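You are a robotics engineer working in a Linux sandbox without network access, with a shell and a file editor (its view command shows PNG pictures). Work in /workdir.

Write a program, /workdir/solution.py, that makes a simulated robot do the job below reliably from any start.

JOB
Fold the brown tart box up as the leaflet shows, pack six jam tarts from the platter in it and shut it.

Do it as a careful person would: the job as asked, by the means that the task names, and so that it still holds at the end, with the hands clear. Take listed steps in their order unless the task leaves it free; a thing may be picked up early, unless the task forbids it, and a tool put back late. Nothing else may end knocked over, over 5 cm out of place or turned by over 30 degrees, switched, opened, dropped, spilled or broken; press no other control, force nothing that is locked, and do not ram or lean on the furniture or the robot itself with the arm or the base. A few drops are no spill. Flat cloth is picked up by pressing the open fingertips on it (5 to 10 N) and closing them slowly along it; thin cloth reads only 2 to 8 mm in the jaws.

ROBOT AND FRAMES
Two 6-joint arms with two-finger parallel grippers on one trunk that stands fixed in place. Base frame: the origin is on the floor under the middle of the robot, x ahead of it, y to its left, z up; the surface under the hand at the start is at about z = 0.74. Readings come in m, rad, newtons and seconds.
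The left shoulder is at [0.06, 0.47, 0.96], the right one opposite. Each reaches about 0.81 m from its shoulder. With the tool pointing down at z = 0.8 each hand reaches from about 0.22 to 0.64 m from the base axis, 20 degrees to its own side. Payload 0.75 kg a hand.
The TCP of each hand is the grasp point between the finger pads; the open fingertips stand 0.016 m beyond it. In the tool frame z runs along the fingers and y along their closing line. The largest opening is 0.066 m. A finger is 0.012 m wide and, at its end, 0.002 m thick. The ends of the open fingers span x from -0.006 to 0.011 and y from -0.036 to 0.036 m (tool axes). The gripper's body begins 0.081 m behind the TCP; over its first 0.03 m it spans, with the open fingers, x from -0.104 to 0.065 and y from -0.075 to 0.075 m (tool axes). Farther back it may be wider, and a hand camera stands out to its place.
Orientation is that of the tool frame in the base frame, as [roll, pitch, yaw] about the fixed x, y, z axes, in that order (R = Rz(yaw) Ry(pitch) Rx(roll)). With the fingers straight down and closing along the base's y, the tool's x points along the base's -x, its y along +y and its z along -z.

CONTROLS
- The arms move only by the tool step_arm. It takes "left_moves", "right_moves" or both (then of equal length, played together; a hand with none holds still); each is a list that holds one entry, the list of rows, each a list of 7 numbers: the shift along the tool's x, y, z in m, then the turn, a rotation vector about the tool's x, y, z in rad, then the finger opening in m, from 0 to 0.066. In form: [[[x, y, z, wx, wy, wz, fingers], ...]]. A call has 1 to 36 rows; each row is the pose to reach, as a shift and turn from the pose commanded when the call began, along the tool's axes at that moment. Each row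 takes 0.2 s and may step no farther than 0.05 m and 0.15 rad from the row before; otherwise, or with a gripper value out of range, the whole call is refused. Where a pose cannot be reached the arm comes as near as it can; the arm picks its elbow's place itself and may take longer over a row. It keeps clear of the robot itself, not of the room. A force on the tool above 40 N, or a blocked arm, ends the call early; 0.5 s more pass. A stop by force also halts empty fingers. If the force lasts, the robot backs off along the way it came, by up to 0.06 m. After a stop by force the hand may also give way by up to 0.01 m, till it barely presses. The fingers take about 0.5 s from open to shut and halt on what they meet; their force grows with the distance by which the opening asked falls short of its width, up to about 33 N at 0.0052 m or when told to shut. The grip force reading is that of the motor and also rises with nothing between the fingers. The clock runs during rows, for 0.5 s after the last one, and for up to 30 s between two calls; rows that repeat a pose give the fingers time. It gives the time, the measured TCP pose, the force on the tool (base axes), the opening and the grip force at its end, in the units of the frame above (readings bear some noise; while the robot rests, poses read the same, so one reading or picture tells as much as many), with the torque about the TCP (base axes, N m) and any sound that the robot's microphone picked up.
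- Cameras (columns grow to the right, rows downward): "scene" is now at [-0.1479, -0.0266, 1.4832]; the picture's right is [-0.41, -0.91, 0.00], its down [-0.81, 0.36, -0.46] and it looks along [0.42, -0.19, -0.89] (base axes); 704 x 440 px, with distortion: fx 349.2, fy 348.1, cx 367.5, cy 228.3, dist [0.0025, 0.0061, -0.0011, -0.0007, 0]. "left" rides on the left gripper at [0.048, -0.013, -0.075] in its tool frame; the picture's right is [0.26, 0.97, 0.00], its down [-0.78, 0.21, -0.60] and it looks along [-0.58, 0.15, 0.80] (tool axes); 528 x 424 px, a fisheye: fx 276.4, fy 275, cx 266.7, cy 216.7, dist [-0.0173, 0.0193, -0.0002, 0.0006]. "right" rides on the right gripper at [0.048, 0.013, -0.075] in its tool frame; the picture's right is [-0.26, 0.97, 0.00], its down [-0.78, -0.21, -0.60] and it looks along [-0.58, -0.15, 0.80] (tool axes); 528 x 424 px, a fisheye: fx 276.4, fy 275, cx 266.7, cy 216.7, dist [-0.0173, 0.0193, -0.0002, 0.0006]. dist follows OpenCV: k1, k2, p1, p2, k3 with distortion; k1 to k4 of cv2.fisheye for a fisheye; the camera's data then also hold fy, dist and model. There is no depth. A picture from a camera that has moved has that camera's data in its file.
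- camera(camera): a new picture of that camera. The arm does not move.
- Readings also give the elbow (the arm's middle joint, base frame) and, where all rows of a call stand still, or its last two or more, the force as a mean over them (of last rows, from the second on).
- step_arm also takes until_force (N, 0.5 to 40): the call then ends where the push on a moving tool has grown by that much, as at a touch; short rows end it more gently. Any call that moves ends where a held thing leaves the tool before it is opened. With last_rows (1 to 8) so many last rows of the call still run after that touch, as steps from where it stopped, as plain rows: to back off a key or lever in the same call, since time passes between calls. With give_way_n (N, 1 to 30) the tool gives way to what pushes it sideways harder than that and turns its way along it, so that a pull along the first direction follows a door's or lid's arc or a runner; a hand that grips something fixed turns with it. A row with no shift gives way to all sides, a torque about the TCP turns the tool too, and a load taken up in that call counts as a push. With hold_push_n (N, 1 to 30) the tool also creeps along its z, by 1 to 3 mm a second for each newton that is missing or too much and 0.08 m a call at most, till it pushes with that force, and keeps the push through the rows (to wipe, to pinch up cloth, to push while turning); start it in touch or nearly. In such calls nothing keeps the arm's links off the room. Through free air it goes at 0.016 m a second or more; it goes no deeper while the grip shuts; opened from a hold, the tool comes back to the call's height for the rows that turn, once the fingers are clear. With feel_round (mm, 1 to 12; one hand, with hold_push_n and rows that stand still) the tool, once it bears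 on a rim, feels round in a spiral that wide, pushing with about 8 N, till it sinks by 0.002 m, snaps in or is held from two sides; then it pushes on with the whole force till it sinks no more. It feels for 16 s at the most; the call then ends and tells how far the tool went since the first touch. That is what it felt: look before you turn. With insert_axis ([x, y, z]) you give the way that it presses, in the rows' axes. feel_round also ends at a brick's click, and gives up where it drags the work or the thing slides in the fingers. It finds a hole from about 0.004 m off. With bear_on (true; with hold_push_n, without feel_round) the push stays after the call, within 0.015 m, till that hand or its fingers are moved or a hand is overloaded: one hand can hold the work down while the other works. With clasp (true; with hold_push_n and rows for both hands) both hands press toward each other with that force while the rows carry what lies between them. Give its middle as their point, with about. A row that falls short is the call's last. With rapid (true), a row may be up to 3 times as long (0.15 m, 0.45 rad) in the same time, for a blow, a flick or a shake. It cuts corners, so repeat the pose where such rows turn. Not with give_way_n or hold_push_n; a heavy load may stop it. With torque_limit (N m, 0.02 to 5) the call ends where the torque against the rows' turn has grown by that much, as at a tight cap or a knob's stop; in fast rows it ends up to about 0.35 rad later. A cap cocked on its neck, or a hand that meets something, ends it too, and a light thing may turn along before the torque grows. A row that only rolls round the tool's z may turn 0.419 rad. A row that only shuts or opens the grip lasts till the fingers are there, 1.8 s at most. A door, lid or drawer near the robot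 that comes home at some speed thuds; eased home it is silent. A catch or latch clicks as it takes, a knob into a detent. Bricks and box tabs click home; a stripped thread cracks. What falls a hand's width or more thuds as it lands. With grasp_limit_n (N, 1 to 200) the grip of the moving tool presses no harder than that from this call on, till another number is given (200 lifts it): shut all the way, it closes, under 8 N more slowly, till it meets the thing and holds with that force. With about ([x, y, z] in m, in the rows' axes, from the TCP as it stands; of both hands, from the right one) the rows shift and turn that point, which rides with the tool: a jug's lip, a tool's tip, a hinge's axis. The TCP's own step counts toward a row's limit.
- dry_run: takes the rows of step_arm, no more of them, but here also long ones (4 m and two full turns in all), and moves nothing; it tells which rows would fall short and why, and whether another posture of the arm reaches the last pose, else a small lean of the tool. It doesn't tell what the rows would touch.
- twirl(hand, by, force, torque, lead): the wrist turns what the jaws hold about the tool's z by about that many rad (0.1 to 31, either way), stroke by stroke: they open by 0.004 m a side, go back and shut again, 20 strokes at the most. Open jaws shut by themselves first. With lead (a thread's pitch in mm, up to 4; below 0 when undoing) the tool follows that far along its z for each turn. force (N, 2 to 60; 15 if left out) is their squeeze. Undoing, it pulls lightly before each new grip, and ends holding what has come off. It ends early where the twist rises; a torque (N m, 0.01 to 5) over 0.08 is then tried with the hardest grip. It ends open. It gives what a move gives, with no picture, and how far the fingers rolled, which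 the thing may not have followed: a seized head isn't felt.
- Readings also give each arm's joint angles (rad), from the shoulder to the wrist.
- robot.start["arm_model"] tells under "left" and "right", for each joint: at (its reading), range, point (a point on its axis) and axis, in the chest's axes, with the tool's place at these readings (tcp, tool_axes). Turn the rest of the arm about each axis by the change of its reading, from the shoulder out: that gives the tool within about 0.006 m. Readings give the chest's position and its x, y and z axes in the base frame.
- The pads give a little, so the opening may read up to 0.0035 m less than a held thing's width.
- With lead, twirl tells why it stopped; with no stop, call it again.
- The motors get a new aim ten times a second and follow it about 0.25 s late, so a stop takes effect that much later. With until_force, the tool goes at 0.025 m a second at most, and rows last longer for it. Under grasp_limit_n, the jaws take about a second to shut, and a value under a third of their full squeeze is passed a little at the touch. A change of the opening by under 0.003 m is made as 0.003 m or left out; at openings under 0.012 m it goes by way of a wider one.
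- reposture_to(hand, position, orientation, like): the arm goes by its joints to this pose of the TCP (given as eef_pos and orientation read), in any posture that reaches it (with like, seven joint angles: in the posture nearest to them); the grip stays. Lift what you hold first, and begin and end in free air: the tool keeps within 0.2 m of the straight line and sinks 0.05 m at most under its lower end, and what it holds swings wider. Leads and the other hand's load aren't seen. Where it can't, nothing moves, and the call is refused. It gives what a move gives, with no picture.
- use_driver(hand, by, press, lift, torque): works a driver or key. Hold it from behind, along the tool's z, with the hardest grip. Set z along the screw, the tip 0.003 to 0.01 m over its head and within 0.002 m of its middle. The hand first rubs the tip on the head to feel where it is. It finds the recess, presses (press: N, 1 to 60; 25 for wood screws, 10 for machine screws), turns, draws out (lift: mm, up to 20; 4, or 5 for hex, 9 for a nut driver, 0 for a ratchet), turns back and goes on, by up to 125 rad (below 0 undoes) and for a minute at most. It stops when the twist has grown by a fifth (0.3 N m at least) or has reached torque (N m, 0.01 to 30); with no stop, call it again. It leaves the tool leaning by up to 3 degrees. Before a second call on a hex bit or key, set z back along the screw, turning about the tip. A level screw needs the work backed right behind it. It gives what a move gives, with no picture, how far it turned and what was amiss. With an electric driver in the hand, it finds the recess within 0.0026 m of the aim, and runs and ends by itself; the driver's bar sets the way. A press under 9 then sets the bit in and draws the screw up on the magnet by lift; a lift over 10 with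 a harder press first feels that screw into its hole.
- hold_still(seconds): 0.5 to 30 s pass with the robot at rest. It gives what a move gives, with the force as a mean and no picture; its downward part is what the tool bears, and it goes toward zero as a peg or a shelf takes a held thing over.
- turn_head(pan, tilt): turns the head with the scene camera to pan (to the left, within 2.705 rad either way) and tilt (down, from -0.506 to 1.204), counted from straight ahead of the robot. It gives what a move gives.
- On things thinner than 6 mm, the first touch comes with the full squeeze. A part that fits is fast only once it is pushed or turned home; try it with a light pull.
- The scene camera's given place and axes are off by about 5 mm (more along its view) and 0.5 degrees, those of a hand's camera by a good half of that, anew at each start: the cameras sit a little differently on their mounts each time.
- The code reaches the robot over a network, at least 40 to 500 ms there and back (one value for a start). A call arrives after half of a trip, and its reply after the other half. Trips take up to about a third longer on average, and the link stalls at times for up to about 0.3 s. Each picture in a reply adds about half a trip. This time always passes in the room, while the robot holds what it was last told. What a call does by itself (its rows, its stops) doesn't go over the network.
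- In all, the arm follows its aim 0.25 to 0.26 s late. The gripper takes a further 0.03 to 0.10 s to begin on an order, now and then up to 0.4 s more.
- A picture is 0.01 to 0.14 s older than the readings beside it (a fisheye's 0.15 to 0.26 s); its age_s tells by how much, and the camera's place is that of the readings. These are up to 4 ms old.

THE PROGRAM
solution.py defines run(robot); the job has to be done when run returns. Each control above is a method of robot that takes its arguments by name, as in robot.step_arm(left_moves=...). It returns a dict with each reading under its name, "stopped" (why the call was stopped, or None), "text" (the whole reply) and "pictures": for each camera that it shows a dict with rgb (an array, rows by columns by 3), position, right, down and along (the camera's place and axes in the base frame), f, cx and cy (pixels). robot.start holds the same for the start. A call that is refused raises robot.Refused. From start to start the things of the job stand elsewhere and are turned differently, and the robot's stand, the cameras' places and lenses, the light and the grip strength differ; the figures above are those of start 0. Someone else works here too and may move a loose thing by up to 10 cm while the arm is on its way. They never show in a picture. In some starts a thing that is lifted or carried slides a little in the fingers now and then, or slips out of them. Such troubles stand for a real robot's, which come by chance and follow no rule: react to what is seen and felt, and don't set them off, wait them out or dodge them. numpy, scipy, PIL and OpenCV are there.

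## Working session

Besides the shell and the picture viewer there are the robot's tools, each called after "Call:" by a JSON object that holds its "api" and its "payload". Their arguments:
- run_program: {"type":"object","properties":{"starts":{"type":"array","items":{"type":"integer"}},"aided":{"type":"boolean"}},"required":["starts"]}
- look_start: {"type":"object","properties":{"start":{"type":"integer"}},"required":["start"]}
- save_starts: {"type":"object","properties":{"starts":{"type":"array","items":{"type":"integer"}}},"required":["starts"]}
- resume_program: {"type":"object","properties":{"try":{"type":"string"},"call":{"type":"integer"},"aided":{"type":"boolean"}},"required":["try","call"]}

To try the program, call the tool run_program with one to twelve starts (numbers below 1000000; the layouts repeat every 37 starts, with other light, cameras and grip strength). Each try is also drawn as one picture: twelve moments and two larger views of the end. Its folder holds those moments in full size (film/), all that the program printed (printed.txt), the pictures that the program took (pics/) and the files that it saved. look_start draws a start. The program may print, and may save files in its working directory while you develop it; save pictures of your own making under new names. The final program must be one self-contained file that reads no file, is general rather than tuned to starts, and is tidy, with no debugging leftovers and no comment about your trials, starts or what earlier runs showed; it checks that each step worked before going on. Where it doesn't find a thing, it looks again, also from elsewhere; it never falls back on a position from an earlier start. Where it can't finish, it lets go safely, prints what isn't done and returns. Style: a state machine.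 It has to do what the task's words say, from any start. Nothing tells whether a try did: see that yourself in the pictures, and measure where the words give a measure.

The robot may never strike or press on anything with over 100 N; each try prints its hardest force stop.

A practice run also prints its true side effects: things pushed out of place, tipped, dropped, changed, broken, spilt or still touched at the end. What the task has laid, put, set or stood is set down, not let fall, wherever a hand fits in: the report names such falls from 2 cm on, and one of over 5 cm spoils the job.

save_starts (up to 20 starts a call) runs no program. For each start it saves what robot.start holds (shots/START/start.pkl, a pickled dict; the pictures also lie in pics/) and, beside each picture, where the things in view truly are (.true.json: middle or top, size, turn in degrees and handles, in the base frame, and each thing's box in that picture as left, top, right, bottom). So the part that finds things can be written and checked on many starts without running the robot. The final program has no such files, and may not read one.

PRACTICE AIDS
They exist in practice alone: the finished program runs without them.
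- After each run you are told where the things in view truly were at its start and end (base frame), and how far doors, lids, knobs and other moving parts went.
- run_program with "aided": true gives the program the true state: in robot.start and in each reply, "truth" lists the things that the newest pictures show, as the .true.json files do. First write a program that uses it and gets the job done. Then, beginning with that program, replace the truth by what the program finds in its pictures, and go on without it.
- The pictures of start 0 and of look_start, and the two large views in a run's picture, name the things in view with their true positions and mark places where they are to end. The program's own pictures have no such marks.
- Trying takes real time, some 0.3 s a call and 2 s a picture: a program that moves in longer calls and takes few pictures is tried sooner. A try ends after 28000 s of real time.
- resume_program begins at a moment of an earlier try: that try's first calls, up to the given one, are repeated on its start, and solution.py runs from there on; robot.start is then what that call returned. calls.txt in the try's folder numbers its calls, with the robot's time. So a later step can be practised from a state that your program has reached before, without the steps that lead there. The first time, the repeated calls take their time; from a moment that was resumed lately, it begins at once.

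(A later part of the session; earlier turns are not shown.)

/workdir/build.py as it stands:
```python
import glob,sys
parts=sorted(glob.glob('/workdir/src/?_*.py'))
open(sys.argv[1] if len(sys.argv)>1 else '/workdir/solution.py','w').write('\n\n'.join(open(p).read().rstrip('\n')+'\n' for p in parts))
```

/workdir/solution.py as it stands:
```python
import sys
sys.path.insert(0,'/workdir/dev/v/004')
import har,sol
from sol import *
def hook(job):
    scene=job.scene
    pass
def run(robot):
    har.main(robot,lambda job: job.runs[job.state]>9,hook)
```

View /tmp/m.png

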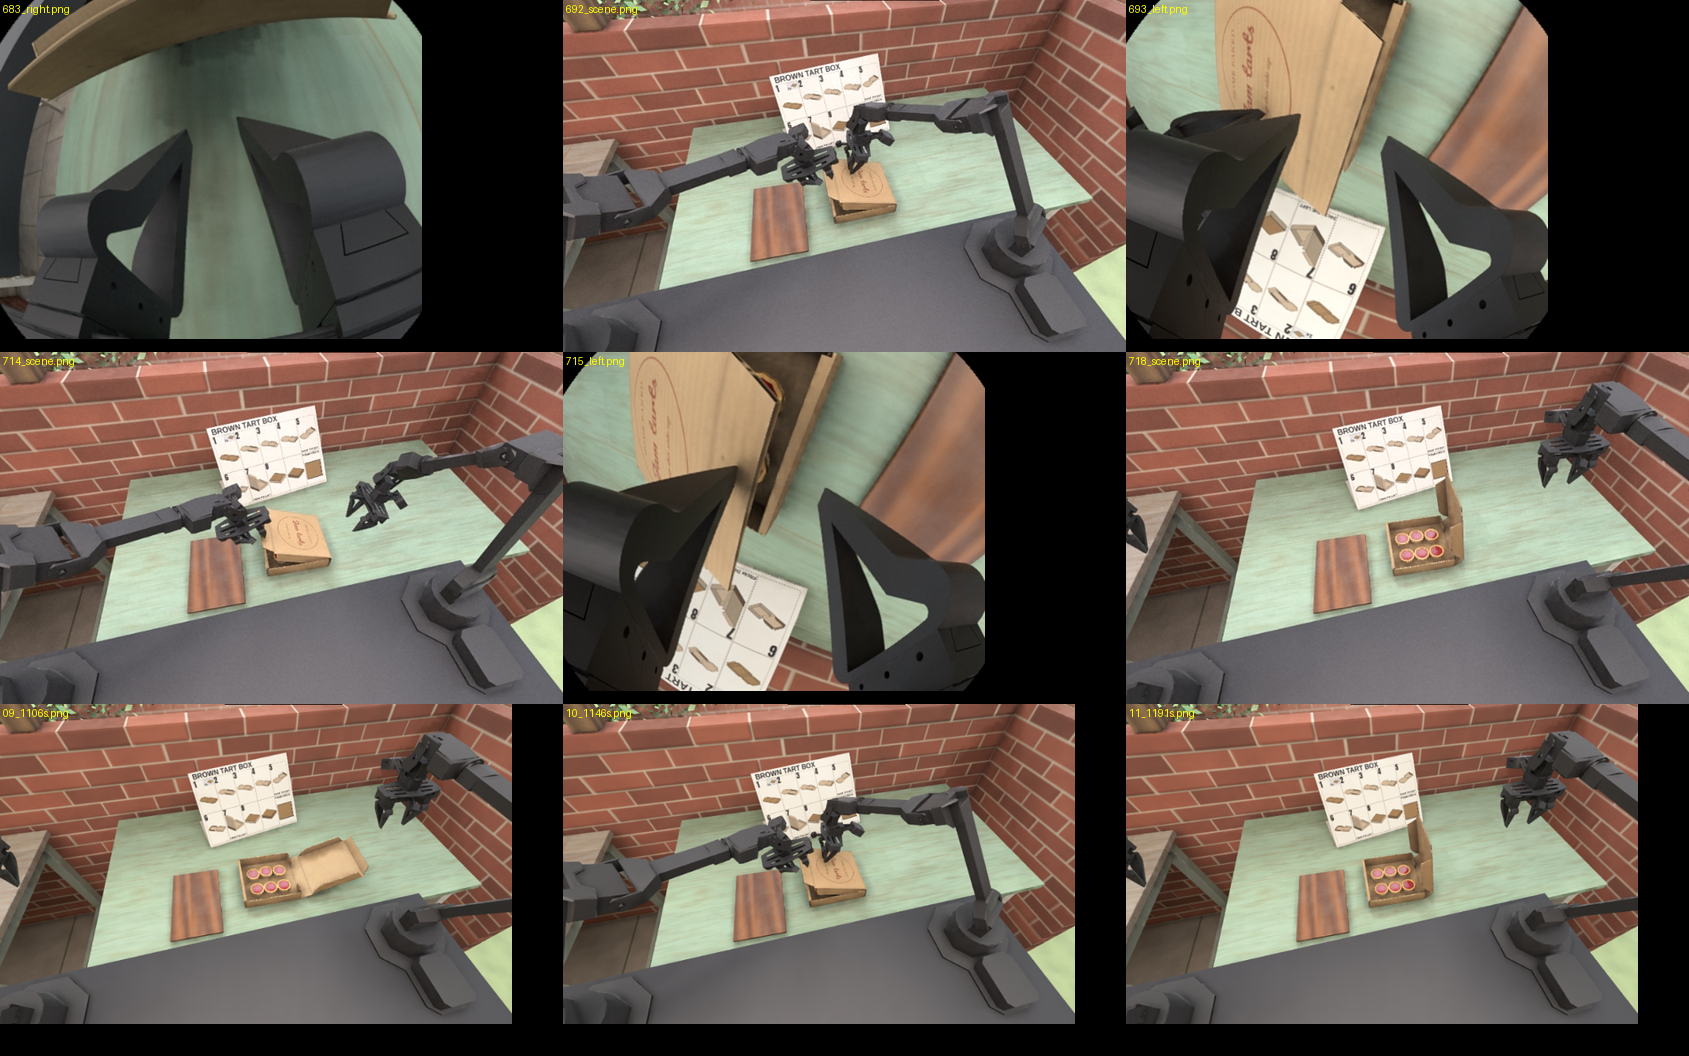

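```bash
cd /workdir; cat src/g_room.py; ls -t dev/*.py | head -12; ls runs | sed -n '/^13[2-4]/p'; ls runs/134*; cat runs/134*/solution.py 2>/dev/null | head -80
```

```text
# ---------------------------------------------------------------- keeping clear

def lattice(low, high, spacing=25):
    """Points (m) over the faces of a block that is given in mm."""
    ticks = [np.linspace(a, b, int(abs(b - a) / spacing) + 2) for a, b in zip(low, high)]
    points = np.array(list(itertools.product(*ticks)))
    return points[((points == low) | (points == high)).any(1)] * MM


HAND_BODY = np.vstack([lattice((-21, -76, -99), (28, 76, -76)), lattice((-40, -28, -135), (10, 28, -99), 40),
                       lattice((-115, -22, -135), (-62, 22, -95)), lattice((42, -23, -92), (63, 23, -71), 50),
                       lattice((-25, -30, -215), (25, 30, -160), 60)])
FINGER = np.array([(x0 + (x1 - x0) * t, y0 + (y1 - y0) * t, 16.2 - 68.2 * t) for t in (0, 0.15, 0.3, 0.5, 0.75, 1)
                   for x0, x1 in ((-1, -29), (9.3, 26)) for y0, y1 in ((0, 4), (3, 26))]) * MM
TIP_CENTRE = np.array([4.15, 0, 16.2]) * MM
LINK_RADIUS = 0.035


def hand_points(position, axes, width):
    finger = FINGER + [0, width / 2, 0]
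    return position + np.vstack([finger, finger * [1, -1, 1], HAND_BODY]) @ axes.T


def arm_points(hand, q, width):
    """Points over the hand and along the links, and how thick the arm is at each."""
    position, axes, joints, _ = chain(hand, q)
    links = np.vstack([np.linspace(joints[1], joints[2], 5)[2:], np.linspace(joints[2], joints[3], 8)])
    points = np.vstack([hand_points(position, axes, width), links])
    return points, LINK_RADIUS * (np.arange(len(points)) >= len(points) - len(links))


class Block:
    """An obstacle."""

    def __init__(self, centre, axes, half):
        self.centre, self.axes, self.half = np.asarray(centre, float), axes, np.asarray(half, float)

    def distance(self, points):
        beyond = abs((points - self.centre) @ self.axes) - self.half
        return np.linalg.norm(np.maximum(beyond, 0), axis=-1) + np.minimum(beyond.max(-1), 0)


class Tart:
    """A tart that stands at a spot, as an obstacle."""

    def __init__(self, spot):
        self.spot = spot

    def distance(self, points):
        offset = points - self.spot - TART_HEIGHT / 2 * EZ
        beyond = np.stack([np.hypot(offset[..., 0], offset[..., 1]) - TART_RADIUS,
                           abs(offset[..., 2]) - TART_HEIGHT / 2], -1)
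        return np.linalg.norm(np.maximum(beyond, 0), axis=-1) + np.minimum(beyond.max(-1), 0)


TABLE = Block((0, 0, TABLE_Z - 0.5), np.eye(3), (2, 2, 0.5))
SHOULDER_PLATE = Block((-0.115, 0, 0.832), np.eye(3), (0.3, 0.65, 0.013))


def box_blocks(poses):
    blocks = []
    for name, (r, t) in poses.items():
        low, high = PANELS[name].outline.min(0), PANELS[name].outline.max(0)
        blocks.append(Block(t + r @ [*(low + high) / 2, 0], r, [*(high - low) / 2, HALF_CARD]))
    return blocks


def box_points(poses):
    """Points along the edges of the box's panels."""
    return np.vstack([EDGE_POINT[EDGE_PANEL == i][::3] @ poses[name][0].T + poses[name][1]
                      for i, name in enumerate(NAMES)])


def clearance(hand, postures, width, blocks, other=None):
    """For each posture, how near the arm comes to the blocks and to the points of the other arm."""
    arms = [arm_points(hand, q, w) for q, w in zip(postures, np.broadcast_to(width, len(postures)))]
    points, thick = np.array([a[0] for a in arms]), arms[0][1]
    gaps = np.min([block.distance(points) for block in blocks], axis=0)
    if other is not None:
        apart, nearest = cKDTree(other[0]).query(points)
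        gaps = np.minimum(gaps, apart - other[1][nearest] - 0.012)
    return (gaps - thick).min(1)


def find_route(hand, start, goal, width, blocks, other):
    """A free way between two postures: direct, or drawn back or raised at the ends, or by way of a rest pose."""
    def lead_outs(q):
        position, axes = forward(hand, q)
        ways = [[]]
        for shift in (-0.05 * axes[:, 2], 0.07 * EZ, 0.07 * EZ - 0.05 * axes[:, 2], 0.16 * EZ,
                      0.14 * EZ - 0.08 * unit((position - shoulder(hand)) * [1, 1, 0])):
            way = follow(hand, q, line((position, axes), (position + shift, axes), 0.04))
            if way is not None and abs(np.diff([q] + way, axis=0)).max() < 0.5:
                ways.append(way)
        return ways

    ends = clearance(hand, [start, goal], width, blocks, other)
    high = [inverse(hand, np.array([x, SIDE[hand] * y, 1.06]), DOWN) for x, y in ((0.33, 0.4), (0.3, 0.2))]
    routes = []
    for out, back, via in itertools.product(lead_outs(start), lead_outs(goal), [None] + high):
        a, b = ([start] + out)[-1], ([goal] + back)[-1]
        stops = [a, b] if via is None else [a, np.r_[via[:3], (a[3] + b[3]) / 2, via[4], (a[5] + b[5]) / 2], b]
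        length = len(out) + len(back) + 9 * abs(np.diff(stops, axis=0)).max(1).sum()
        routes.append((length, out, stops, ([goal] + back)[-2::-1] if back else []))
    for _, out, stops, back in sorted(routes, key=lambda route: route[0]):
        route = out + [q for a, b in zip(stops, stops[1:]) for q in swing(hand, a, b)] + back
        steps = np.arange(len(route))
        needed = np.minimum(0.03, np.minimum(ends[0] + 0.004 * steps, ends[1] + 0.004 * steps[::-1]) - 0.002)
        if (clearance(hand, route, width, blocks, other) > needed).all():
            return route
    raise Trouble(f"the {hand} hand finds no free way")
dev/har.py
dev/x1.py
dev/ops4.py
dev/p6_work.py
dev/dry.py
dev/ops3.py
dev/ops2.py
dev/p3_vision.py
dev/ex.py
dev/feas.py
dev/ops.py
dev/p4_motion.py
132_start3
133_start3
134_start3
calls.txt
film
film.png
pics
printed.txt
solution.py
import sys;sys.path.insert(0,'/workdir/dev')
from ops4 import *
def run(robot):
    sc=restore(robot,'133_start3',619);r=sc.rig.robot;e=sc.estimate;use_truth()
    L=attach(sc,'left',flap_vee(166,214));w=attach(sc,'right',backstop())
    off=np.zeros(3)
    for d in (195,186,181,178,178):
        H=flap_vee(165,d);L.do([H.moved(off)],rest=1,step=.005);short(L,'push %d'%d,'left',LK);print(off.round(1),w.fingertip().round(1))
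        off+=.9*(H.middle/MM-L.fingertip())*[1,1,0]
    L.do([flap_vee(p,178).moved(off) for p in (166,167,168,169,170,171)],rest=1);short(L,'down','left',LK)
    L.do([flap_vee(171,208)],rest=1,step=.008);short(L,'out','left',LK)
    L.do([flap_vee(p,208) for p in (174,176,178,180)]+[flap_vee(180,208,0,16)]*2,rest=1);short(L,'home','left',LK)
    L.do([flap_vee(180,208,3),flap_vee(180,208,3).moved([0,30,80])],rest=1);w.do([backstop(15),backstop(15).drawn_back(100)],rest=1)
    short(w,'off','scene',LK);r.hold_still(seconds=15);short(w,'later','scene',LK);short(w,'later','right',LK)
```

```bash
cd /workdir; cat runs/133_start3/solution.py; grep -n "def P(\|def flap_vee\|def backstop\|def brace" -A9 dev/ops4.py | head -80; cat runs/133_start3/printed.txt | cut -c1-220 | tail -32; cat runs/134_start3/printed.txt | cut -c1-220; sed -n '/^def hold_box_down/,/^$/p' src/k_tray.py
```

```text
import sys;sys.path.insert(0,'/workdir/dev')
from ops4 import *
def run(robot):
    sc=restore(robot,'132_start3',594);r=sc.rig.robot;e=sc.estimate;use_truth()
    L=left_brace(sc,26)
    w=Work(sc,'right',[P(15).drawn_back(50)]+[P(p) for p in (15,50,90,120,158)])
    w.approach(P(15).drawn_back(50),look=False);w.arrive(P(15));last=15
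    for m in (90,158):
        w.do([P(p) for p in steps(last,m,5)],rest=1);short(w,'%d'%m,'right',LK);last=m
    unbrace(L);sc.check_box('left');save(sc)
    up=flap_vee(158,216,8).moved([0,15,25])
    L=Work(sc,'left',[up,flap_vee(158,216),flap_vee(167,214)])
    L.approach(up,look=False);L.arrive(flap_vee(158,216,8));L.do([flap_vee(p,214) for p in (158,162,166)],rest=1);short(L,'caught','left',LK)
    w.do([P(158,15),P(158).moved([0,-40,50])],rest=1)
    w=Work(sc,'right',[backstop(15).drawn_back(60),backstop()])
    w.approach(backstop(15).drawn_back(60),look=False);w.arrive(backstop(8));w.do([backstop(0)],rest=1);short(w,'stop','right',LK);save(sc)
    for d in (196,188,183):
        L.do([flap_vee(167,d)],rest=1,step=.005);short(L,'push %d'%d,'left',LK)
    L.do([flap_vee(p,183) for p in (168,169,170,171,172)],rest=1);short(L,'down','left',LK)
    L.do([flap_vee(172,214)],rest=1,step=.008);short(L,'out','left',LK)
    L.do([flap_vee(p,214) for p in (174,176,178,180)]+[flap_vee(180,214,0,16)]*2,rest=1);short(L,'home','left',LK)
    L.do([flap_vee(180,214,3),flap_vee(180,214,3).moved([0,30,80])],rest=1);w.do([backstop(15),backstop(15).drawn_back(100)],rest=1)
    short(w,'off','scene',LK);r.hold_still(seconds=15);short(w,'later','scene',LK);short(w,'later','right',LK)
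35:def flap_vee(psi,d,gap=0,push=0,x=-35,lean=20,side=12,w=44):
36-    h,u,n=lid_frame(psi);closing=rot(-lean*DEG*EX)@EY
37-    along=-(np.cos(side*DEG)*(rot(-lean*DEG*EX)@EZ)-np.sin(side*DEG)*EX)
38-    return Hold(h+(d-w*closing@u)*u+(1.5+gap+5*np.sin(side*DEG))*n+x*EX,along,closing,w,finger=-1,push=push)
39:def backstop(gap=0,x=-30,z=32,lean=25):
40-    return Hold((x,BACK_Y-1.5-gap-5.15*np.cos(lean*DEG),z),[0,np.sin(lean*DEG),-np.cos(lean*DEG)],EX,60)
41:def P(psi,gap=0): return lid_push(psi,np.interp(psi,(110,150),(168,130)),gap,x=np.interp(psi,(90,150),(0,40)))
597 946s brace in [-53.   96.9  49.3] w 63.8 sq 0.1 F [-2.  2. 18.] 
[10.8 97.1 49. ]
605 90 [   0.4 -107.   212.4] w 24.3 sq 0.1 F [-2. -1. -0.] [83.7, 8.1, 92.9, 90.7, 65.5] ([0.406, -0.196], -6.0, 0)
607 158 [40.8 20.1 96.8] w 24.3 sq 0.1 F [-3. -3.  1.] ['-', 68.0, 92.9, 90.7, 65.5] ([0.406, -0.196], -6.0, 0)
   aided 610 lid=68.1 far wing=92.9 flap=65.5 far side=89.3 top=90.7 inner=88.4 front=89.3 near wing=90.7 back=90.6 near side=89.2 box=[0.406, -0.196] -6.0 tilt 0
== saved  at call 610
614 caught [-35.1  91.1  82.9] w 43.7 sq 0.2 F [ 0. -0.  2.] [90.6, 76.7, 92.9, 90.7, 65.5] ([0.406, -0.196], -6.0, 0)
619 stop [ -29.6 -107.4   31.3] w 60.2 sq 0.2 F [-2. -2.  2.] [90.6, 77.3, 92.9, 90.7, 65.5] ([0.406, -0.196], -6.0, 0)
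== saved  at call 619
621 push 196 [-33.5  76.4  75.7] w 43.7 sq 0.5 F [-5.  9.  1.] [90.2, 78.3, 92.9, 90.7, 66.3] ([0.406, -0.196], -6.0, 0)
623 push 188 [-31.1  70.3  73.7] w 44.0 sq 0.4 F [-6.  8.  0.] [89.4, 79.5, 92.8, 90.7, 79.6] ([0.406, -0.196], -6.0, 0)
625 push 183 [-28.6  67.5  72.3] w 44.0 sq 0.3 F [-4. 11.  1.] [87.7, 81.5, 92.8, 90.7, 85.2] ([0.408, -0.196], -7.0, 0)
627 down [-28.   65.8  70.4] w 44.2 sq 1.9 F [-1.  6. 11.] [86.0, 83.6, 92.8, 90.7, 85.8] ([0.408, -0.196], -7.0, 0)
629 out [-36.8  88.9  70.3] w 44.0 sq 1.0 F [ 4. -7.  0.] [87.9, 82.2, 92.8, 90.6, 73.8] ([0.401, -0.179], -7.0, 0)
631 home [-31.9  84.1  68.5] w 44.5 sq 2.3 F [-4.  6. 26.] [86.0, 84.4, 92.6, 90.4, 70.2] ([0.404, -0.184], -7.0, 0)
634 off [ -30.5 -163.6  123.8] w 60.2 sq 0.1 F [-0.  0. -3.] [82.5, 66.4, 92.4, 90.3, 65.9] ([0.401, -0.175], -7.0, 0)
636 later [ -30.5 -163.6  123.8] w 60.2 sq 0.1 F [-0.  0. -3.] [49.4, 49.2, '-', 90.3, 65.9] ([0.401, -0.175], -7.0, 0)
637 later [ -30.5 -163.6  123.8] w 60.2 sq 0.1 F [-0.  0. -3.] [49.4, 49.2, '-', 90.3, 65.9] ([0.401, -0.175], -7.0, 0)
621 push 195 [-33.3  74.8  80.5] w 44.0 sq 0.7 F [-6.  8.  2.] [90.0, 76.8, '-', '-', 69.4] ([0.406, -0.196], -6.0, 0)
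[0. 0. 0.] [ -29.3 -107.1   31.6]
623 push 186 [-30.9  66.9  78. ] w 44.0 sq 1.7 F [-5. 10.  1.] [88.6, 78.5, '-', '-', 88.0] ([0.406, -0.196], -6.0, 0)
[-1.5 -2.6  0. ] [ -29.1 -107.2   31.5]
625 push 181 [-30.3  60.8  76.4] w 44.0 sq 1.0 F [-4. 10.  1.] [86.4, 80.8, '-', '-', 100.0] ([0.407, -0.196], -7.0, 0)
[-5.2 -5.9  0. ] [ -28.9 -107.9   31.3]
627 push 178 [-30.1  58.6  76. ] w 44.2 sq 1.7 F [-4. 10.  0.] [86.4, 80.9, '-', '-', 105.5] ([0.407, -0.196], -7.0, 0)
[-9.5 -8.   0. ] [ -28.8 -107.8   31.2]
629 push 178 [-31.6  58.3  71.8] w 44.0 sq 1.9 F [ 5. -2.  3.] [85.9, 82.7, '-', '-', 107.8] ([0.406, -0.195], -7.0, 0)
[-13.9 -10.8   0. ] [ -28.6 -108.    31.2]
631 down [-32.4  58.   62. ] w 44.0 sq 1.0 F [1. 5. 4.] [86.3, 86.0, '-', '-', 110.3] ([0.405, -0.196], -7.0, 0)
633 out [-38.8  83.   69.3] w 43.7 sq 0.5 F [ 4. -8. -2.] [86.2, '-', '-', '-', 88.9] ([0.4, -0.19], -6.0, 0)
635 home [-37.   85.   38.8] w 44.5 sq 2.5 F [0. 0. 7.] [87.9, '-', '-', '-', 86.5] ([0.4, -0.191], -6.0, 0)
638 off [ -29.6 -164.8  123. ] w 60.2 sq 0.1 F [-1.  0. -2.] [86.5, 87.1, 91.4, 89.4, 89.1] ([0.4, -0.19], -6.0, 0)
640 later [ -29.6 -164.8  123. ] w 60.2 sq 0.1 F [-1.  0. -2.] [86.5, 87.1, 91.4, 89.4, 89.1] ([0.4, -0.19], -6.0, 0)
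641 later [ -29.6 -164.8  123. ] w 60.2 sq 0.1 F [-1.  0. -2.] [86.5, 87.1, 91.4, 89.4, 89.1] ([0.4, -0.19], -6.0, 0)
def hold_box_down(scene, reach):
    """Has the left hand press on the box, and keep pressing while the right one works."""
    if scene.steady and scene.steady[1] == scene.rig.stops and scene.steady[0].arm.force[2] > 8:
        return
    scene.let_box_go()
    if clearance("left", [scene.rig.arms["left"].true_joints], OPEN, [TABLE], scene.other_arm("left"))[0] < 0.05 \
            or not reach.posture(scene.frame, scene.obstacles, scene.other_arm("left"), gap=0.03):
        scene.park("right")
    work, hold = Work(scene, reach), reach.holds[-1]
    work.approach(reach.holds[0])
    work.arrive(hold.moved(7 * EZ).but(push=0))
    work.do([hold.moved(2 * EZ).but(push=0), hold.but(push=hold.push / 2), hold, hold])
    scene.steady = (work, scene.rig.stops)
    if abs(work.fingertip()[2] - hold.middle[2]) > 6:
        raise Trouble("the left hand doesn't bear on the box")
```

```bash
cd /workdir; sed -n 140,330p src/e_estimate.py
```

```text
        self.picture, self.follow = picture, estimate.place_camera(picture, jitter)
        self.poses, self.origin = estimate.poses(), table_frame(estimate.place)[0]
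        bend = np.r_[np.pi, estimate.x[BOX.stop:]][EDGE_FOLD]
        index = np.flatnonzero(np.isin(EDGE_PANEL, [NAMES.index(name) for name in panels]) & (bend > 25 * DEG))
        turn, shift = (np.array([self.poses[name][k] for name in NAMES])[EDGE_PANEL[index]] for k in (0, 1))
        middle = np.einsum("nij,nj->ni", turn, EDGE_POINT[index]) + shift
        outward = np.einsum("nij,nj->ni", turn, EDGE_NORMAL[index])
        side = np.sign(((picture.eye - middle) * turn[:, :, 2]).sum(1))[:, None]
        face, bend = turn[:, :, 2] * side, bend[index, None]
        valley = (EDGE_FOLD[index, None] > 0) & (side > 0)
        points = middle + HALF_CARD * (face - valley * np.tan(np.minimum(bend, 2.1) / 2) * outward)
        corner = np.where(valley, points, middle + HALF_CARD * (np.cos(bend) * face + np.sin(bend) * outward))
        distance = np.linalg.norm(points - picture.eye, axis=1)
        pixels = picture.project(points)
        along = picture.project(points + cross(outward, face) * MM) - pixels
        normal = unit(along)[:, ::-1] * [1, -1]
        scale = ((picture.project(points + outward * MM) - pixels) * normal).sum(1)
        normal *= np.sign(scale)[:, None]
        rim = np.clip(((picture.project(corner) - pixels) * normal).sum(1), 0, 14)
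        seen = (abs(scale) > 0.1 * picture.focal[0] * MM / distance) & (read_map(picture.inside, pixels) > 0.99)
        seen &= first_hit(self.poses, picture.eye, unit(points - picture.eye)) > distance - 2 * MM
        self.index, self.points, self.pixels, self.along, self.normal, self.rim, self.distance = (
            part[seen] for part in (index, points, pixels, along, normal, rim, distance))
        beyond = picture.rays(self.pixels + self.normal * (self.rim + 2.5)[:, None])
        self.outline = np.isinf(first_hit(self.poses, picture.eye, beyond))
        self.crease = EDGE_FOLD[self.index] > 0
        # Points that lie close together in the picture, or on one long edge, tell little more than one would.
        numbers = EDGE_NUMBER[self.index]
        self.weight = (np.minimum(1, np.linalg.norm(self.along, axis=1) * 1.5)
                       / np.sqrt(np.maximum(1, np.bincount(numbers)[numbers] / 8))
                       * np.where(self.crease & ~self.outline, 0.5, 1))

    def jacobian(self):
        """How far each point moves along its normal, in pixels, per state and per jitter of the camera."""
        slope = np.stack([((self.picture.project(self.points + 1e-5 * e) - self.pixels) * self.normal).sum(1) / 1e-5
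                          for e in np.eye(3)], 1)
        by_camera = -np.c_[slope, cross(self.points - self.picture.eye, slope)]
        jacobian = by_camera @ self.follow
        jacobian[:, BOX] = np.c_[slope[:, :2], cross(self.points - self.origin, slope)[:, 2]]
        for fold in FOLDS:
            (r, t), panel = self.poses[fold], PANELS[fold]
            rows = np.isin(EDGE_PANEL[self.index], [NAMES.index(name) for name in carried_by(fold)])
            jacobian[rows, ANGLE[fold]] = cross(self.points[rows] - t - r @ panel.pivot, slope[rows]) @ r @ panel.axis
        return jacobian, by_camera

    def evidence(self, offsets):
        """How much the picture speaks for (up to 1) or against each edge point at offsets along its normal."""
        picture, rim = self.picture, self.rim[:, None]

        def at(layer, outward):
            spots = self.pixels[:, None] + self.normal[:, None] * (offsets + outward)[..., None]
            return sum(read_map(layer, spots + self.along[:, None] * k) for k in (-2.2, 0, 2.2)) / 3

        inner, outer = at(picture.card, -2.0), at(picture.card, rim + 1.5)
        colour = np.minimum(at(picture.card, rim - 1.5), inner + 0.2) - outer
        light = (abs(at(picture.light, -1.2) - at(picture.light, np.minimum(1.2, rim / 2)))
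                 + abs(at(picture.light, np.maximum(rim - 1.2, rim / 2)) - at(picture.light, rim + 1.2))) / 0.35
        light = light / np.hypot(1, light / 1.2) * ramp(inner, 0.25, 0.6)
        strength = np.where(self.outline[:, None], 1.2 * colour + 0.25 * light,
                            np.maximum(0.8 * light * ramp(outer, 0.1, 0.5), 0.5 * colour))
        clear = np.minimum(at(picture.clear, -2.0), at(picture.clear, rim + 2)) > 0.9
        return (np.clip(strength, 0, 1.3) - 0.25 - 0.4 * at(picture.table, -3.0)) * clear


def spread_of(jacobian, cov):
    return np.sqrt(np.maximum(((jacobian @ cov) * jacobian).sum(1), 0))


class Fit:
    """Finds the box and its folds in pictures, near what is expected, and updates the estimate."""

    def __init__(self, estimate, pictures):
        self.estimate, self.pictures = estimate, pictures
        self.prior = estimate.x.copy(), estimate.cov.copy()
        self.doubt = estimate.cov.copy()        # how far off the estimate may still be
        self.search_pose()
        for fold in FOLDS:
            if self.doubt[ANGLE[fold], ANGLE[fold]] > (2.4 * DEG) ** 2:
                self.search_fold(fold)
        self.search_pose()
        self.refine()

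    def undo(self):
        self.estimate.x, self.estimate.cov = (part.copy() for part in self.prior)

    def search_pose(self, reach=70):
        """Tries a grid over the three ways in which the box as a whole may be farthest off."""
        sights = [Sight(self.estimate, picture) for picture in self.pictures]
        jacobian = np.vstack([sight.jacobian()[0] for sight in sights])
        weight = np.concatenate([sight.weight for sight in sights])
        if len(weight) < 12:
            return
        evidence = np.vstack([sight.evidence(np.arange(-reach, reach + 1.0)[None]) for sight in sights])
        values, vectors = np.linalg.eigh(self.doubt[:BOX.stop, :BOX.stop])
        root = np.pad(vectors * np.sqrt(np.maximum(values, 0)), ((0, len(FOLDS)), (0, 0)))
        ways = root @ np.linalg.svd(jacobian @ root * weight[:, None], full_matrices=False)[2][:3].T
        ticks = np.linspace(-3.6, 3.6, 19)
        self.doubt -= (1 - 0.25 ** 2) * ways @ ways.T
        blur = np.hypot(0.7, spread_of(jacobian, self.doubt))
        likely = np.zeros(evidence.shape, np.float32)
        for width in 2.0 ** np.arange(-0.5, 5, 0.5):
            rows = blur > width / 1.2
            if rows.any():
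                smooth = cv2.GaussianBlur(np.exp(2.5 * evidence[rows]), (2 * int(3 * width) + 1, 1), width)
                likely[rows] = np.log(smooth) * weight[rows, None]
        grid = np.array(list(itertools.product(ticks, repeat=3)))
        columns = np.clip(np.rint(jacobian @ ways @ grid.T) + reach, 0, 2 * reach).astype(int)
        score = np.take_along_axis(likely, columns, 1).sum(0) - 0.8 * (grid ** 2).sum(1)
        self.estimate.x += ways @ grid[score.argmax()]

    def search_fold(self, fold):
        """Tries one fold at angles around the expected one."""
        estimate, k = self.estimate, ANGLE[fold]
        expected, spread = estimate.x[k], np.sqrt(self.doubt[k, k])
        step = max(2 * DEG, spread / 4)
        self.doubt[k, :] = self.doubt[:, k] = 0
        self.doubt[k, k] = (0.4 * step) ** 2
        scores = {}
        for angle in np.arange(max(expected - 3.4 * spread, min(expected, 0) - 4 * DEG), expected + 3.5 * spread, step):
            estimate.x[k], scores[angle] = angle, -0.3 * ((angle - expected) / spread) ** 2
            for picture in self.pictures:
                sight = Sight(estimate, picture, carried_by(fold))
                blur = np.hypot(0.6, spread_of(sight.jacobian()[0], self.doubt))[:, None]
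                ticks = np.linspace(-2, 2, 11)
                likely = np.exp(2.5 * sight.evidence(blur * ticks)) @ unit(np.exp(-ticks ** 2 / 4)) ** 2
                scores[angle] += np.log(likely) @ sight.weight / 2.5
        estimate.x[k] = max(scores, key=scores.get)
        self.doubt[k, k] = (0.7 * step) ** 2

    def refine(self, rounds=6):
        """Gauss-Newton steps toward the nearest edges, in narrowing windows."""
        estimate, count = self.estimate, len(self.pictures)
        jitter = np.concatenate([JITTER * (0.3 if p.camera == "scene" else 1) for p in self.pictures])
        prior_x = np.r_[self.prior[0], 0 * jitter]
        prior_information = np.linalg.inv(block_diag(self.prior[1], np.diag(jitter ** 2)))
        x = np.r_[estimate.x, 0 * jitter]
        for k in range(rounds):
            self.sights, parts = [], []
            for i, picture in enumerate(self.pictures):
                sight = Sight(estimate, picture, jitter=x[STATES + 6 * i:][:6])
                jacobian, by_camera = sight.jacobian()
                window = np.clip(2.5 * spread_of(jacobian, self.doubt) * 0.6 ** k, 2.0 + 2.0 * 0.6 ** k, 30)
                ticks = np.linspace(-1, 1, int(np.clip(5 * window.max(initial=0), 21, 121)))
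                evidence = sight.evidence(ticks * window[:, None])
                best = (evidence - 0.2 * ticks ** 2).argmax(1)
                sight.strength = evidence[np.arange(len(best)), best] * (abs(ticks[best]) < 1)
                noise = np.hypot(0.5, 0.4 * MM * picture.focal[0] / sight.distance)
                parts.append((np.c_[jacobian, np.kron(np.eye(count)[i], by_camera)], ticks[best] * window, window,
                              ramp(sight.strength, 0.05, 0.4) * sight.weight ** 2 / 2 / noise ** 2))
                self.sights.append(sight)
            jacobian, miss, window, weight = (np.concatenate(part) for part in zip(*parts))
            step = np.zeros(len(x))
            for _ in range(4):
                robust = weight / (1 + ((miss - jacobian @ step) / (0.4 * window)) ** 2) ** 2
                information = prior_information + jacobian.T @ (jacobian * robust[:, None])
                step = np.linalg.solve(information, jacobian.T @ (robust * miss) + prior_information @ (prior_x - x))
            x += step
            estimate.x = x[:STATES].copy()
        cov = np.linalg.inv(information)[:STATES, :STATES]
        estimate.cov = (cov + cov.T) / 2

    def agreement(self, panels=NAMES):
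        """For each picture, the share of those panels' visible outline that it bears out; NaN if it shows too little."""
        shares = []
        for sight in self.sights:
            rows = sight.outline & (sight.strength != 0) & np.isin(np.take(NAMES, EDGE_PANEL[sight.index]), panels)
            shares.append((sight.strength[rows] > 0.15).mean() if rows.sum() > 10 else np.nan)
        return np.array(shares)


def search_box(estimate, picture, reach=0.15, turn=0.7):
    """Looks for the box, folded as it is, farther from where it was; returns the best place."""
    sight, place = Sight(estimate, picture), estimate.place
    edge = np.flatnonzero(sight.outline)[::2]
    evidence = ((picture.card - picture.table) * picture.clear).astype(np.float32)
    rays = [picture.rays(sight.pixels[edge] + sight.normal[edge] * offset) for offset in (-4, 5)]
    inner, outer = (picture.eye + ray * sight.distance[edge, None] - sight.origin for ray in rays)
    best = (-np.inf, place)
    for scale in (1, 0.15):
        ticks, centre = np.linspace(-reach, reach, 31 if scale == 1 else 13) * scale, best[1]
        origins = np.array([(centre[0] + dx, centre[1] + dy, TABLE_Z) for dx in ticks for dy in ticks])
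        for yaw in centre[2] + np.linspace(-turn, turn, 21 if scale == 1 else 9) * scale:
            scores = [read_map(evidence, picture.project(origins[:, None] + points @ rot_z(yaw - place[2]).T)).sum(1)
                      for points in (inner, outer)]
            k = (scores[0] - scores[1]).argmax()
            best = max(best, ((scores[0] - scores[1])[k], np.r_[origins[k, :2], yaw]), key=lambda option: option[0])
    return best[1]
```

```bash
cd /workdir; cat src/j_placing.py; cat src/d_things.py; cat t/common.py | head -60
```

```text
# ---------------------------------------------------------------- putting the box where the hands reach it

def apart(a, b):
    """How far two places of the box are from each other, a turn counted at the distance of its corners."""
    return np.linalg.norm((np.asarray(a) - b) * [1, 1, 0.2], axis=-1)


def standing_sides(scene):
    return [s for s in SIDES if scene.angles[SIDES[s] + " side"] > 55]


class Stage:
    """Pieces of work that share a place of the box, and the place where the arms do them best, if there is one."""

    def __init__(self, reaches, place=None, leeway=1.0):
        self.reaches, self.leeway = reaches, leeway
        self.place = place and np.array([place[0], place[1], place[2] * DEG])

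    def choose(self, scene, reaches):
        """The nearest place to the best one that the box can be brought to and that suits some work."""
        start, shifts = scene.estimate.place, np.arange(-0.15, 0.151, 0.015)
        best = start.copy() if self.place is None else self.place.copy()
        turns = np.arange(-40, 41, 5) * DEG if standing_sides(scene) else [start[2] - best[2]]
        places = best + list(itertools.product(shifts, shifts, turns))
        places = places[np.argsort(apart(places, best))]
        flat = box_points(panel_poses(BASE, scene.angles)) - BASE[0]

        def outline(place):
            return table_frame(place)[0] + flat @ rot_z(place[2]).T

        def room(place):
            return min(thing.distance(outline(place)).min() for thing in scene.things)

        scene.bench_from = np.minimum(scene.bench_from, outline(start).min(0)[:2])
        on_the_way = min(room(start), 0.008) - 0.002
        for spare in (0.012, 0.004):
            order = list(range(len(reaches(scene.frame))))
            for place in places[apart(places, best) < apart(places[0], best) + 0.15]:
                frame = table_frame(place)
                if (outline(place).min(0)[:2] < scene.bench_from - 0.002).any() or room(place) < 0.006 + spare:
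                    continue
                work = reaches(frame)
                failed = next((k for k in order if not work[k].posture(frame, scene.obstacles, spare=spare)), None)
                if failed is not None:
                    order.insert(0, order.pop(order.index(failed)))
                elif all(room(start + (place - start) * t) > on_the_way for t in (0.2, 0.4, 0.6, 0.8)):
                    return place
        return None

    def make_room(self, scene, reaches=None):
        """Sees to it that the box stands where the next piece of work, and if it can be the whole stage, can be done."""
        def suits(work, spare=0.0):
            return all(reach.posture(scene.frame, scene.obstacles, spare=spare) for reach in work(scene.frame))

        reaches = reaches or self.reaches
        if scene.stage is not self:
            scene.stage, target = self, self.choose(scene, self.reaches)
            if target is not None and (apart(scene.estimate.place, target) > self.leeway
                                       or not suits(self.reaches, 0.004)):
                move_box(scene, target)
        for _ in range(3):
            if suits(reaches):
                return
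            target = self.choose(scene, self.reaches)
            target = self.choose(scene, reaches) if target is None else target
            if target is None:
                break
            move_box(scene, target)
        if not suits(reaches):
            raise Trouble("there is no room to work on the box")


def move_box(scene, target):
    """Slides the box to a place: by a side wall if one stands, else under the right hand's fingertips."""
    def slide(hold):
        shift = scene.in_box_frame(table_frame(target)[0])
        turn = wrap(target[2] - scene.estimate.place[2]) / DEG if by_wall else 0
        count = int(max(np.linalg.norm(shift) / 15, abs(turn) / 3.5)) + 2
        return [hold.swung(np.zeros(3), EZ, turn * t).moved(shift * t) for t in np.linspace(0, 1, count)]

    def reach(hold):
        first, *_, last = slide(hold)
        return Reach("right", [first.drawn_back(70), first, last, last.drawn_back(70)])

    scene.park("left")
    by_wall = standing_sides(scene)
    if by_wall:
        holds = [side_hold(s, scene.angles[SIDES[s] + " side"] + bent, y, lean, 20).opened(26 + bent)
                 for bent in (0, 10, 20) for s in by_wall for y, lean in ((-10, 0), (-30, -18), (10, 18), (-45, -35))]
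    else:
        holds = [Hold((0, y, 3.5), -EZ, closing, 60) for y in (0, -55) for closing in (EX, EY)]
    hold = next((hold for spare in (0.01, 0.002) for hold in holds
                 if reach(hold).posture(scene.frame, scene.obstacles, spare=spare)), None)
    if hold is None:
        raise Trouble("the box can't be reached to move it")
    work = Work(scene, reach(hold))
    work.approach(hold.drawn_back(70))
    way = slide(hold.but(width=3, grip=0) if by_wall else hold)
    if by_wall:
        work.arrive(hold)
        work.take_card(way[0])
        scene.estimate.put_box(target, 6 * MM)
        work.carry(way)
        work.let_go(hold.width)
    else:
        push = 7 * unit(way[-1].middle - way[0].middle) - 24 * EZ
        work.arrive(hold.drawn_back(5))
        scene.estimate.put_box(target, 10 * MM)
        work.do([hold.but(push=12 * -EZ)] + [hold.but(push=push) for hold in way[:1] + way + way[-1:]], rest=0)
        work.lift_off(100)
    scene.look("right")


# ---------------------------------------------------------------- learning the arms' errors

# Views of the box: the hand camera's place, what it looks at, and its turn.
VIEWS = {"right": (((-100, 80, 200), (0, 60, 0), 35), ((80, 0, 170), (0, 40, 0), -35),
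                   ((-50, -250, 200), (0, -200, 0), 75), ((0, -190, 130), (0, -90, 0), 0)),
         "left": (((0, 280, 240), (0, 80, 0), 0), ((-60, 220, 200), (0, 100, 0), 40),
                  ((-70, 270, 170), (0, 100, 0), -30), ((-110, 210, 130), (-20, 110, 0), 90))}


def view_hold(hand, eye, target, turn):
    """The hold from which a hand's camera has a target just beyond the fingertips."""
    sight = tool_axes(np.array([-0.2, 0.15 * SIDE[hand], 0.9]), EY)
    axes = tool_axes(np.subtract(target, eye), rot_z(turn * DEG) @ EY) @ sight.T
    return Hold(eye + axes @ (-44, 13 * SIDE[hand], 91), axes[:, 2], axes[:, 1], 66)


def calibrate(scene, hand, views):
    """Looks at the box from several postures, which tells how the arm and its camera are off."""
    used = 0
    for view in views:
        reach = Reach(hand, [view_hold(hand, *view)], ways=(1,))
        if not reach.posture(scene.frame, scene.obstacles, gap=0.025):
            continue
        Work(scene, reach).approach(reach.holds[0], look=False)
        pictures = [scene.rig.picture("scene"), scene.rig.picture(hand)]
        scene.estimate.fit_fingers(pictures[1], scene.rig.arms[hand].width)
        fit = Fit(scene.estimate, pictures)
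        if fit.agreement()[1] > 0.7:
            used += 1
        else:
            fit.undo()
            scene.look()
    return used
# ---------------------------------------------------------------- finding things

BENCH = ((-0.05, -1.0), (1.0, 0.75))
PLATTER_HALF = np.array([0.085, 0.135])
PLATTER_HEIGHT, TART_HEIGHT, TART_RADIUS = 0.010, 0.021, 0.025
LEAFLET_SIZE, LEAFLET_LEAN = (0.42, 0.297), 18 * DEG


def bench_palette(picture):
    """The table's and the card's chroma, from a view of the whole bench."""
    colours = picture.colours_at(Plan((0.2, -0.65), (0.65, 0.4), 0.006, TABLE_Z).points)
    table = np.median(colours[colours[:, 0] < np.percentile(colours[:, 0], 25) + 0.08], axis=0)
    warmer = colours[(colours[:, 0] > table[0] + 0.15) & (colours[:, 1] < table[1] - 0.02)]
    return table, np.median(warmer, axis=0) if len(warmer) > 50 else table + [0.28, -0.09]


def find_blank(picture):
    """How well the flat blank is seen, its place and its turn."""
    plan = Plan(*BENCH, 0.004, TABLE_Z)
    evidence = plan.view(picture, (picture.card - picture.table) * picture.clear)
    return plan.match(evidence, [panel.outline for panel in PANELS.values()], np.arange(-180, 180, 3) * DEG)


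def find_platter(picture):
    """How well the platter is seen, its place and its turn."""
    plan = Plan(*BENCH, 0.004, TABLE_Z + PLATTER_HEIGHT)
    wood = ramp(picture.warm, 0.5, 0.9) * np.maximum(1 - picture.card, ramp(picture.shade, -0.25, -0.5))
    evidence = plan.view(picture, (wood - picture.table) * picture.clear)
    return plan.match(evidence, [PLATTER_HALF * [[1, 1], [1, -1], [-1, -1], [-1, 1]]], np.arange(-90, 90, 3) * DEG)


def find_tarts(picture, low, high, base):
    """Places of the tarts that stand at a height within a region, the plainest first: jam in a ring of crust."""
    plan = Plan(low, high, 0.001 if picture.fisheye else 0.002, base + TART_HEIGHT)
    clear = plan.view(picture, picture.clear)
    blue = np.clip(plan.view(picture, picture.blue), -0.7, 0.8)
    ticks = np.arange(-int(TART_RADIUS / plan.step), int(TART_RADIUS / plan.step) + 1) * plan.step
    radius, bearing = np.hypot(ticks, ticks[:, None]), np.arctan2(ticks, ticks[:, None])
    jam, crust = (radius > 0.010) & (radius < 0.017), (radius > 0.0195) & (radius < 0.024)

    def mean(layer, part):
        return cv2.filter2D(layer, -1, (part / part.sum()).astype(np.float32), borderType=cv2.BORDER_CONSTANT)

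    sectors = [abs(wrap(bearing - k * np.pi / 4)) < np.pi / 6 for k in range(8)]
    contrast = np.sort([(mean(blue, jam & part) - mean(blue, crust & part)) * (mean(clear, (jam | crust) & part) > 0.9)
                        for part in sectors], axis=0)
    score = contrast[1:6].mean(0) * (mean(plan.view(picture, picture.warm), jam | crust) > 0.9)
    found = []
    while score.max() > 0.22 and len(found) < 12:
        spot = plan.points[np.unravel_index(score.argmax(), score.shape)]
        apart = np.linalg.norm(plan.points - spot, axis=-1)
        weight = np.maximum(score - 0.6 * score.max(), 0) * (apart < 0.008)
        found.append((score.max(), np.r_[np.average(plan.points[..., :2], (0, 1), weight), base]))
        score[apart < 0.036] = 0
    return [spot for strength, spot in found if strength > 0.35 * found[0][0]]


def leaflet_axes(yaw):
    """Toward its back, along its foot and up its face."""
    return rot_z(yaw) @ rot_y(LEAFLET_LEAN)


def find_leaflet(picture):
    """How well the leaflet is seen, the middle of its foot and its turn."""
    paper = ramp(picture.blue, 0.1, 0.25) * ramp(picture.warm, 1.1, 0.85) * ramp(picture.shade, -0.6, -0.4)
    paper = morph(morph(paper, cv2.MORPH_OPEN, 3), cv2.MORPH_CLOSE, 13)
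    evidence = ((2 * paper - 1) * picture.clear).astype(np.float32)
    (width, height), t = LEAFLET_SIZE, np.linspace(0.05, 0.95, 10)

    def frame(inset):
        left, right, bottom, top = inset - width / 2, width / 2 - inset, inset, height - inset
        return np.array([(0, left + (right - left) * s, z) for s in t for z in (bottom, top)]
                        + [(0, y, bottom + (top - bottom) * s) for s in t for y in (left, right)])

    best = (0, np.array([0.62, -0.2]), 0)
    for reach, turn, count, inset in ((0.5, 45, 41, 0.025), (0.04, 8, 11, 0.014), (0.012, 3, 9, 0.008)):
        ticks = np.linspace(-reach, reach, count)
        feet = np.array([(*best[1] + (dx, dy), TABLE_Z) for dx in ticks[abs(ticks) < 0.3] for dy in ticks])
        options = []
        for yaw in best[2] + np.linspace(-turn, turn, min(count, 19)) * DEG:
            inner, outer = (read_map(evidence, picture.project(feet[:, None] + frame(d) @ leaflet_axes(yaw).T)).mean(1)
                            for d in (inset, -inset))
            k = (inner - outer).argmax()
            options.append(((inner[k] - outer[k]) / 2, feet[k, :2], yaw))
        best = max(options, key=lambda option: option[0])
    return best
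import os,sys,pickle,glob,time,json
os.system('python /workdir/build.py /workdir/t/sol.py');sys.path.insert(0,'/workdir/t')
from sol import *
np.set_printoptions(precision=1,suppress=True,linewidth=220)
TN={'left side':'far side','right side':'near side','left front ear':'far front ear','right front ear':'near front ear','left back ear':'far back ear','right back ear':'near back ear','front wall':'front','wall top':'top','inner wall':'inner','back wall':'back','lid':'lid','lid flap':'flap','left lid wing':'far wing','right lid wing':'near wing'}
def overlay(rgb,sight,s=1.5,crop=True):
    p=sight.picture
    if p.camera=='scene': s*=2
    im=cv2.resize(np.array(rgb),None,fx=s,fy=s,interpolation=cv2.INTER_CUBIC)
    for u,m,o in zip(sight.pixels,sight.strength,sight.outline):
        cv2.circle(im,tuple(int(round(a)) for a in (u+.5)*s-.5),1,((0,0,255) if o else (0,255,255)) if m>.15 else (255,255,255) if m==0 else (255,0,0),-1)
    if p.camera=='scene':
        c=(np.median(sight.pixels,0)*s).astype(int);w,h=int(264*s/2),int(212*s/2)
        im=cv2.copyMakeBorder(im,h,h,w,w,0)[c[1]:c[1]+2*h,c[0]:c[0]+2*w][h//2:h//2+h,w//2:w//2+w]
    return im
def grid(ims,cols,out='/tmp/m.png'):
    h=max(i.shape[0] for i in ims);w=max(i.shape[1] for i in ims);W=np.zeros((h*((len(ims)+cols-1)//cols),w*cols,3),np.uint8)
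    for k,i in enumerate(ims): W[h*(k//cols):h*(k//cols)+i.shape[0],w*(k%cols):w*(k%cols)+i.shape[1]]=i
    cv2.imwrite(out,W[...,::-1])
```

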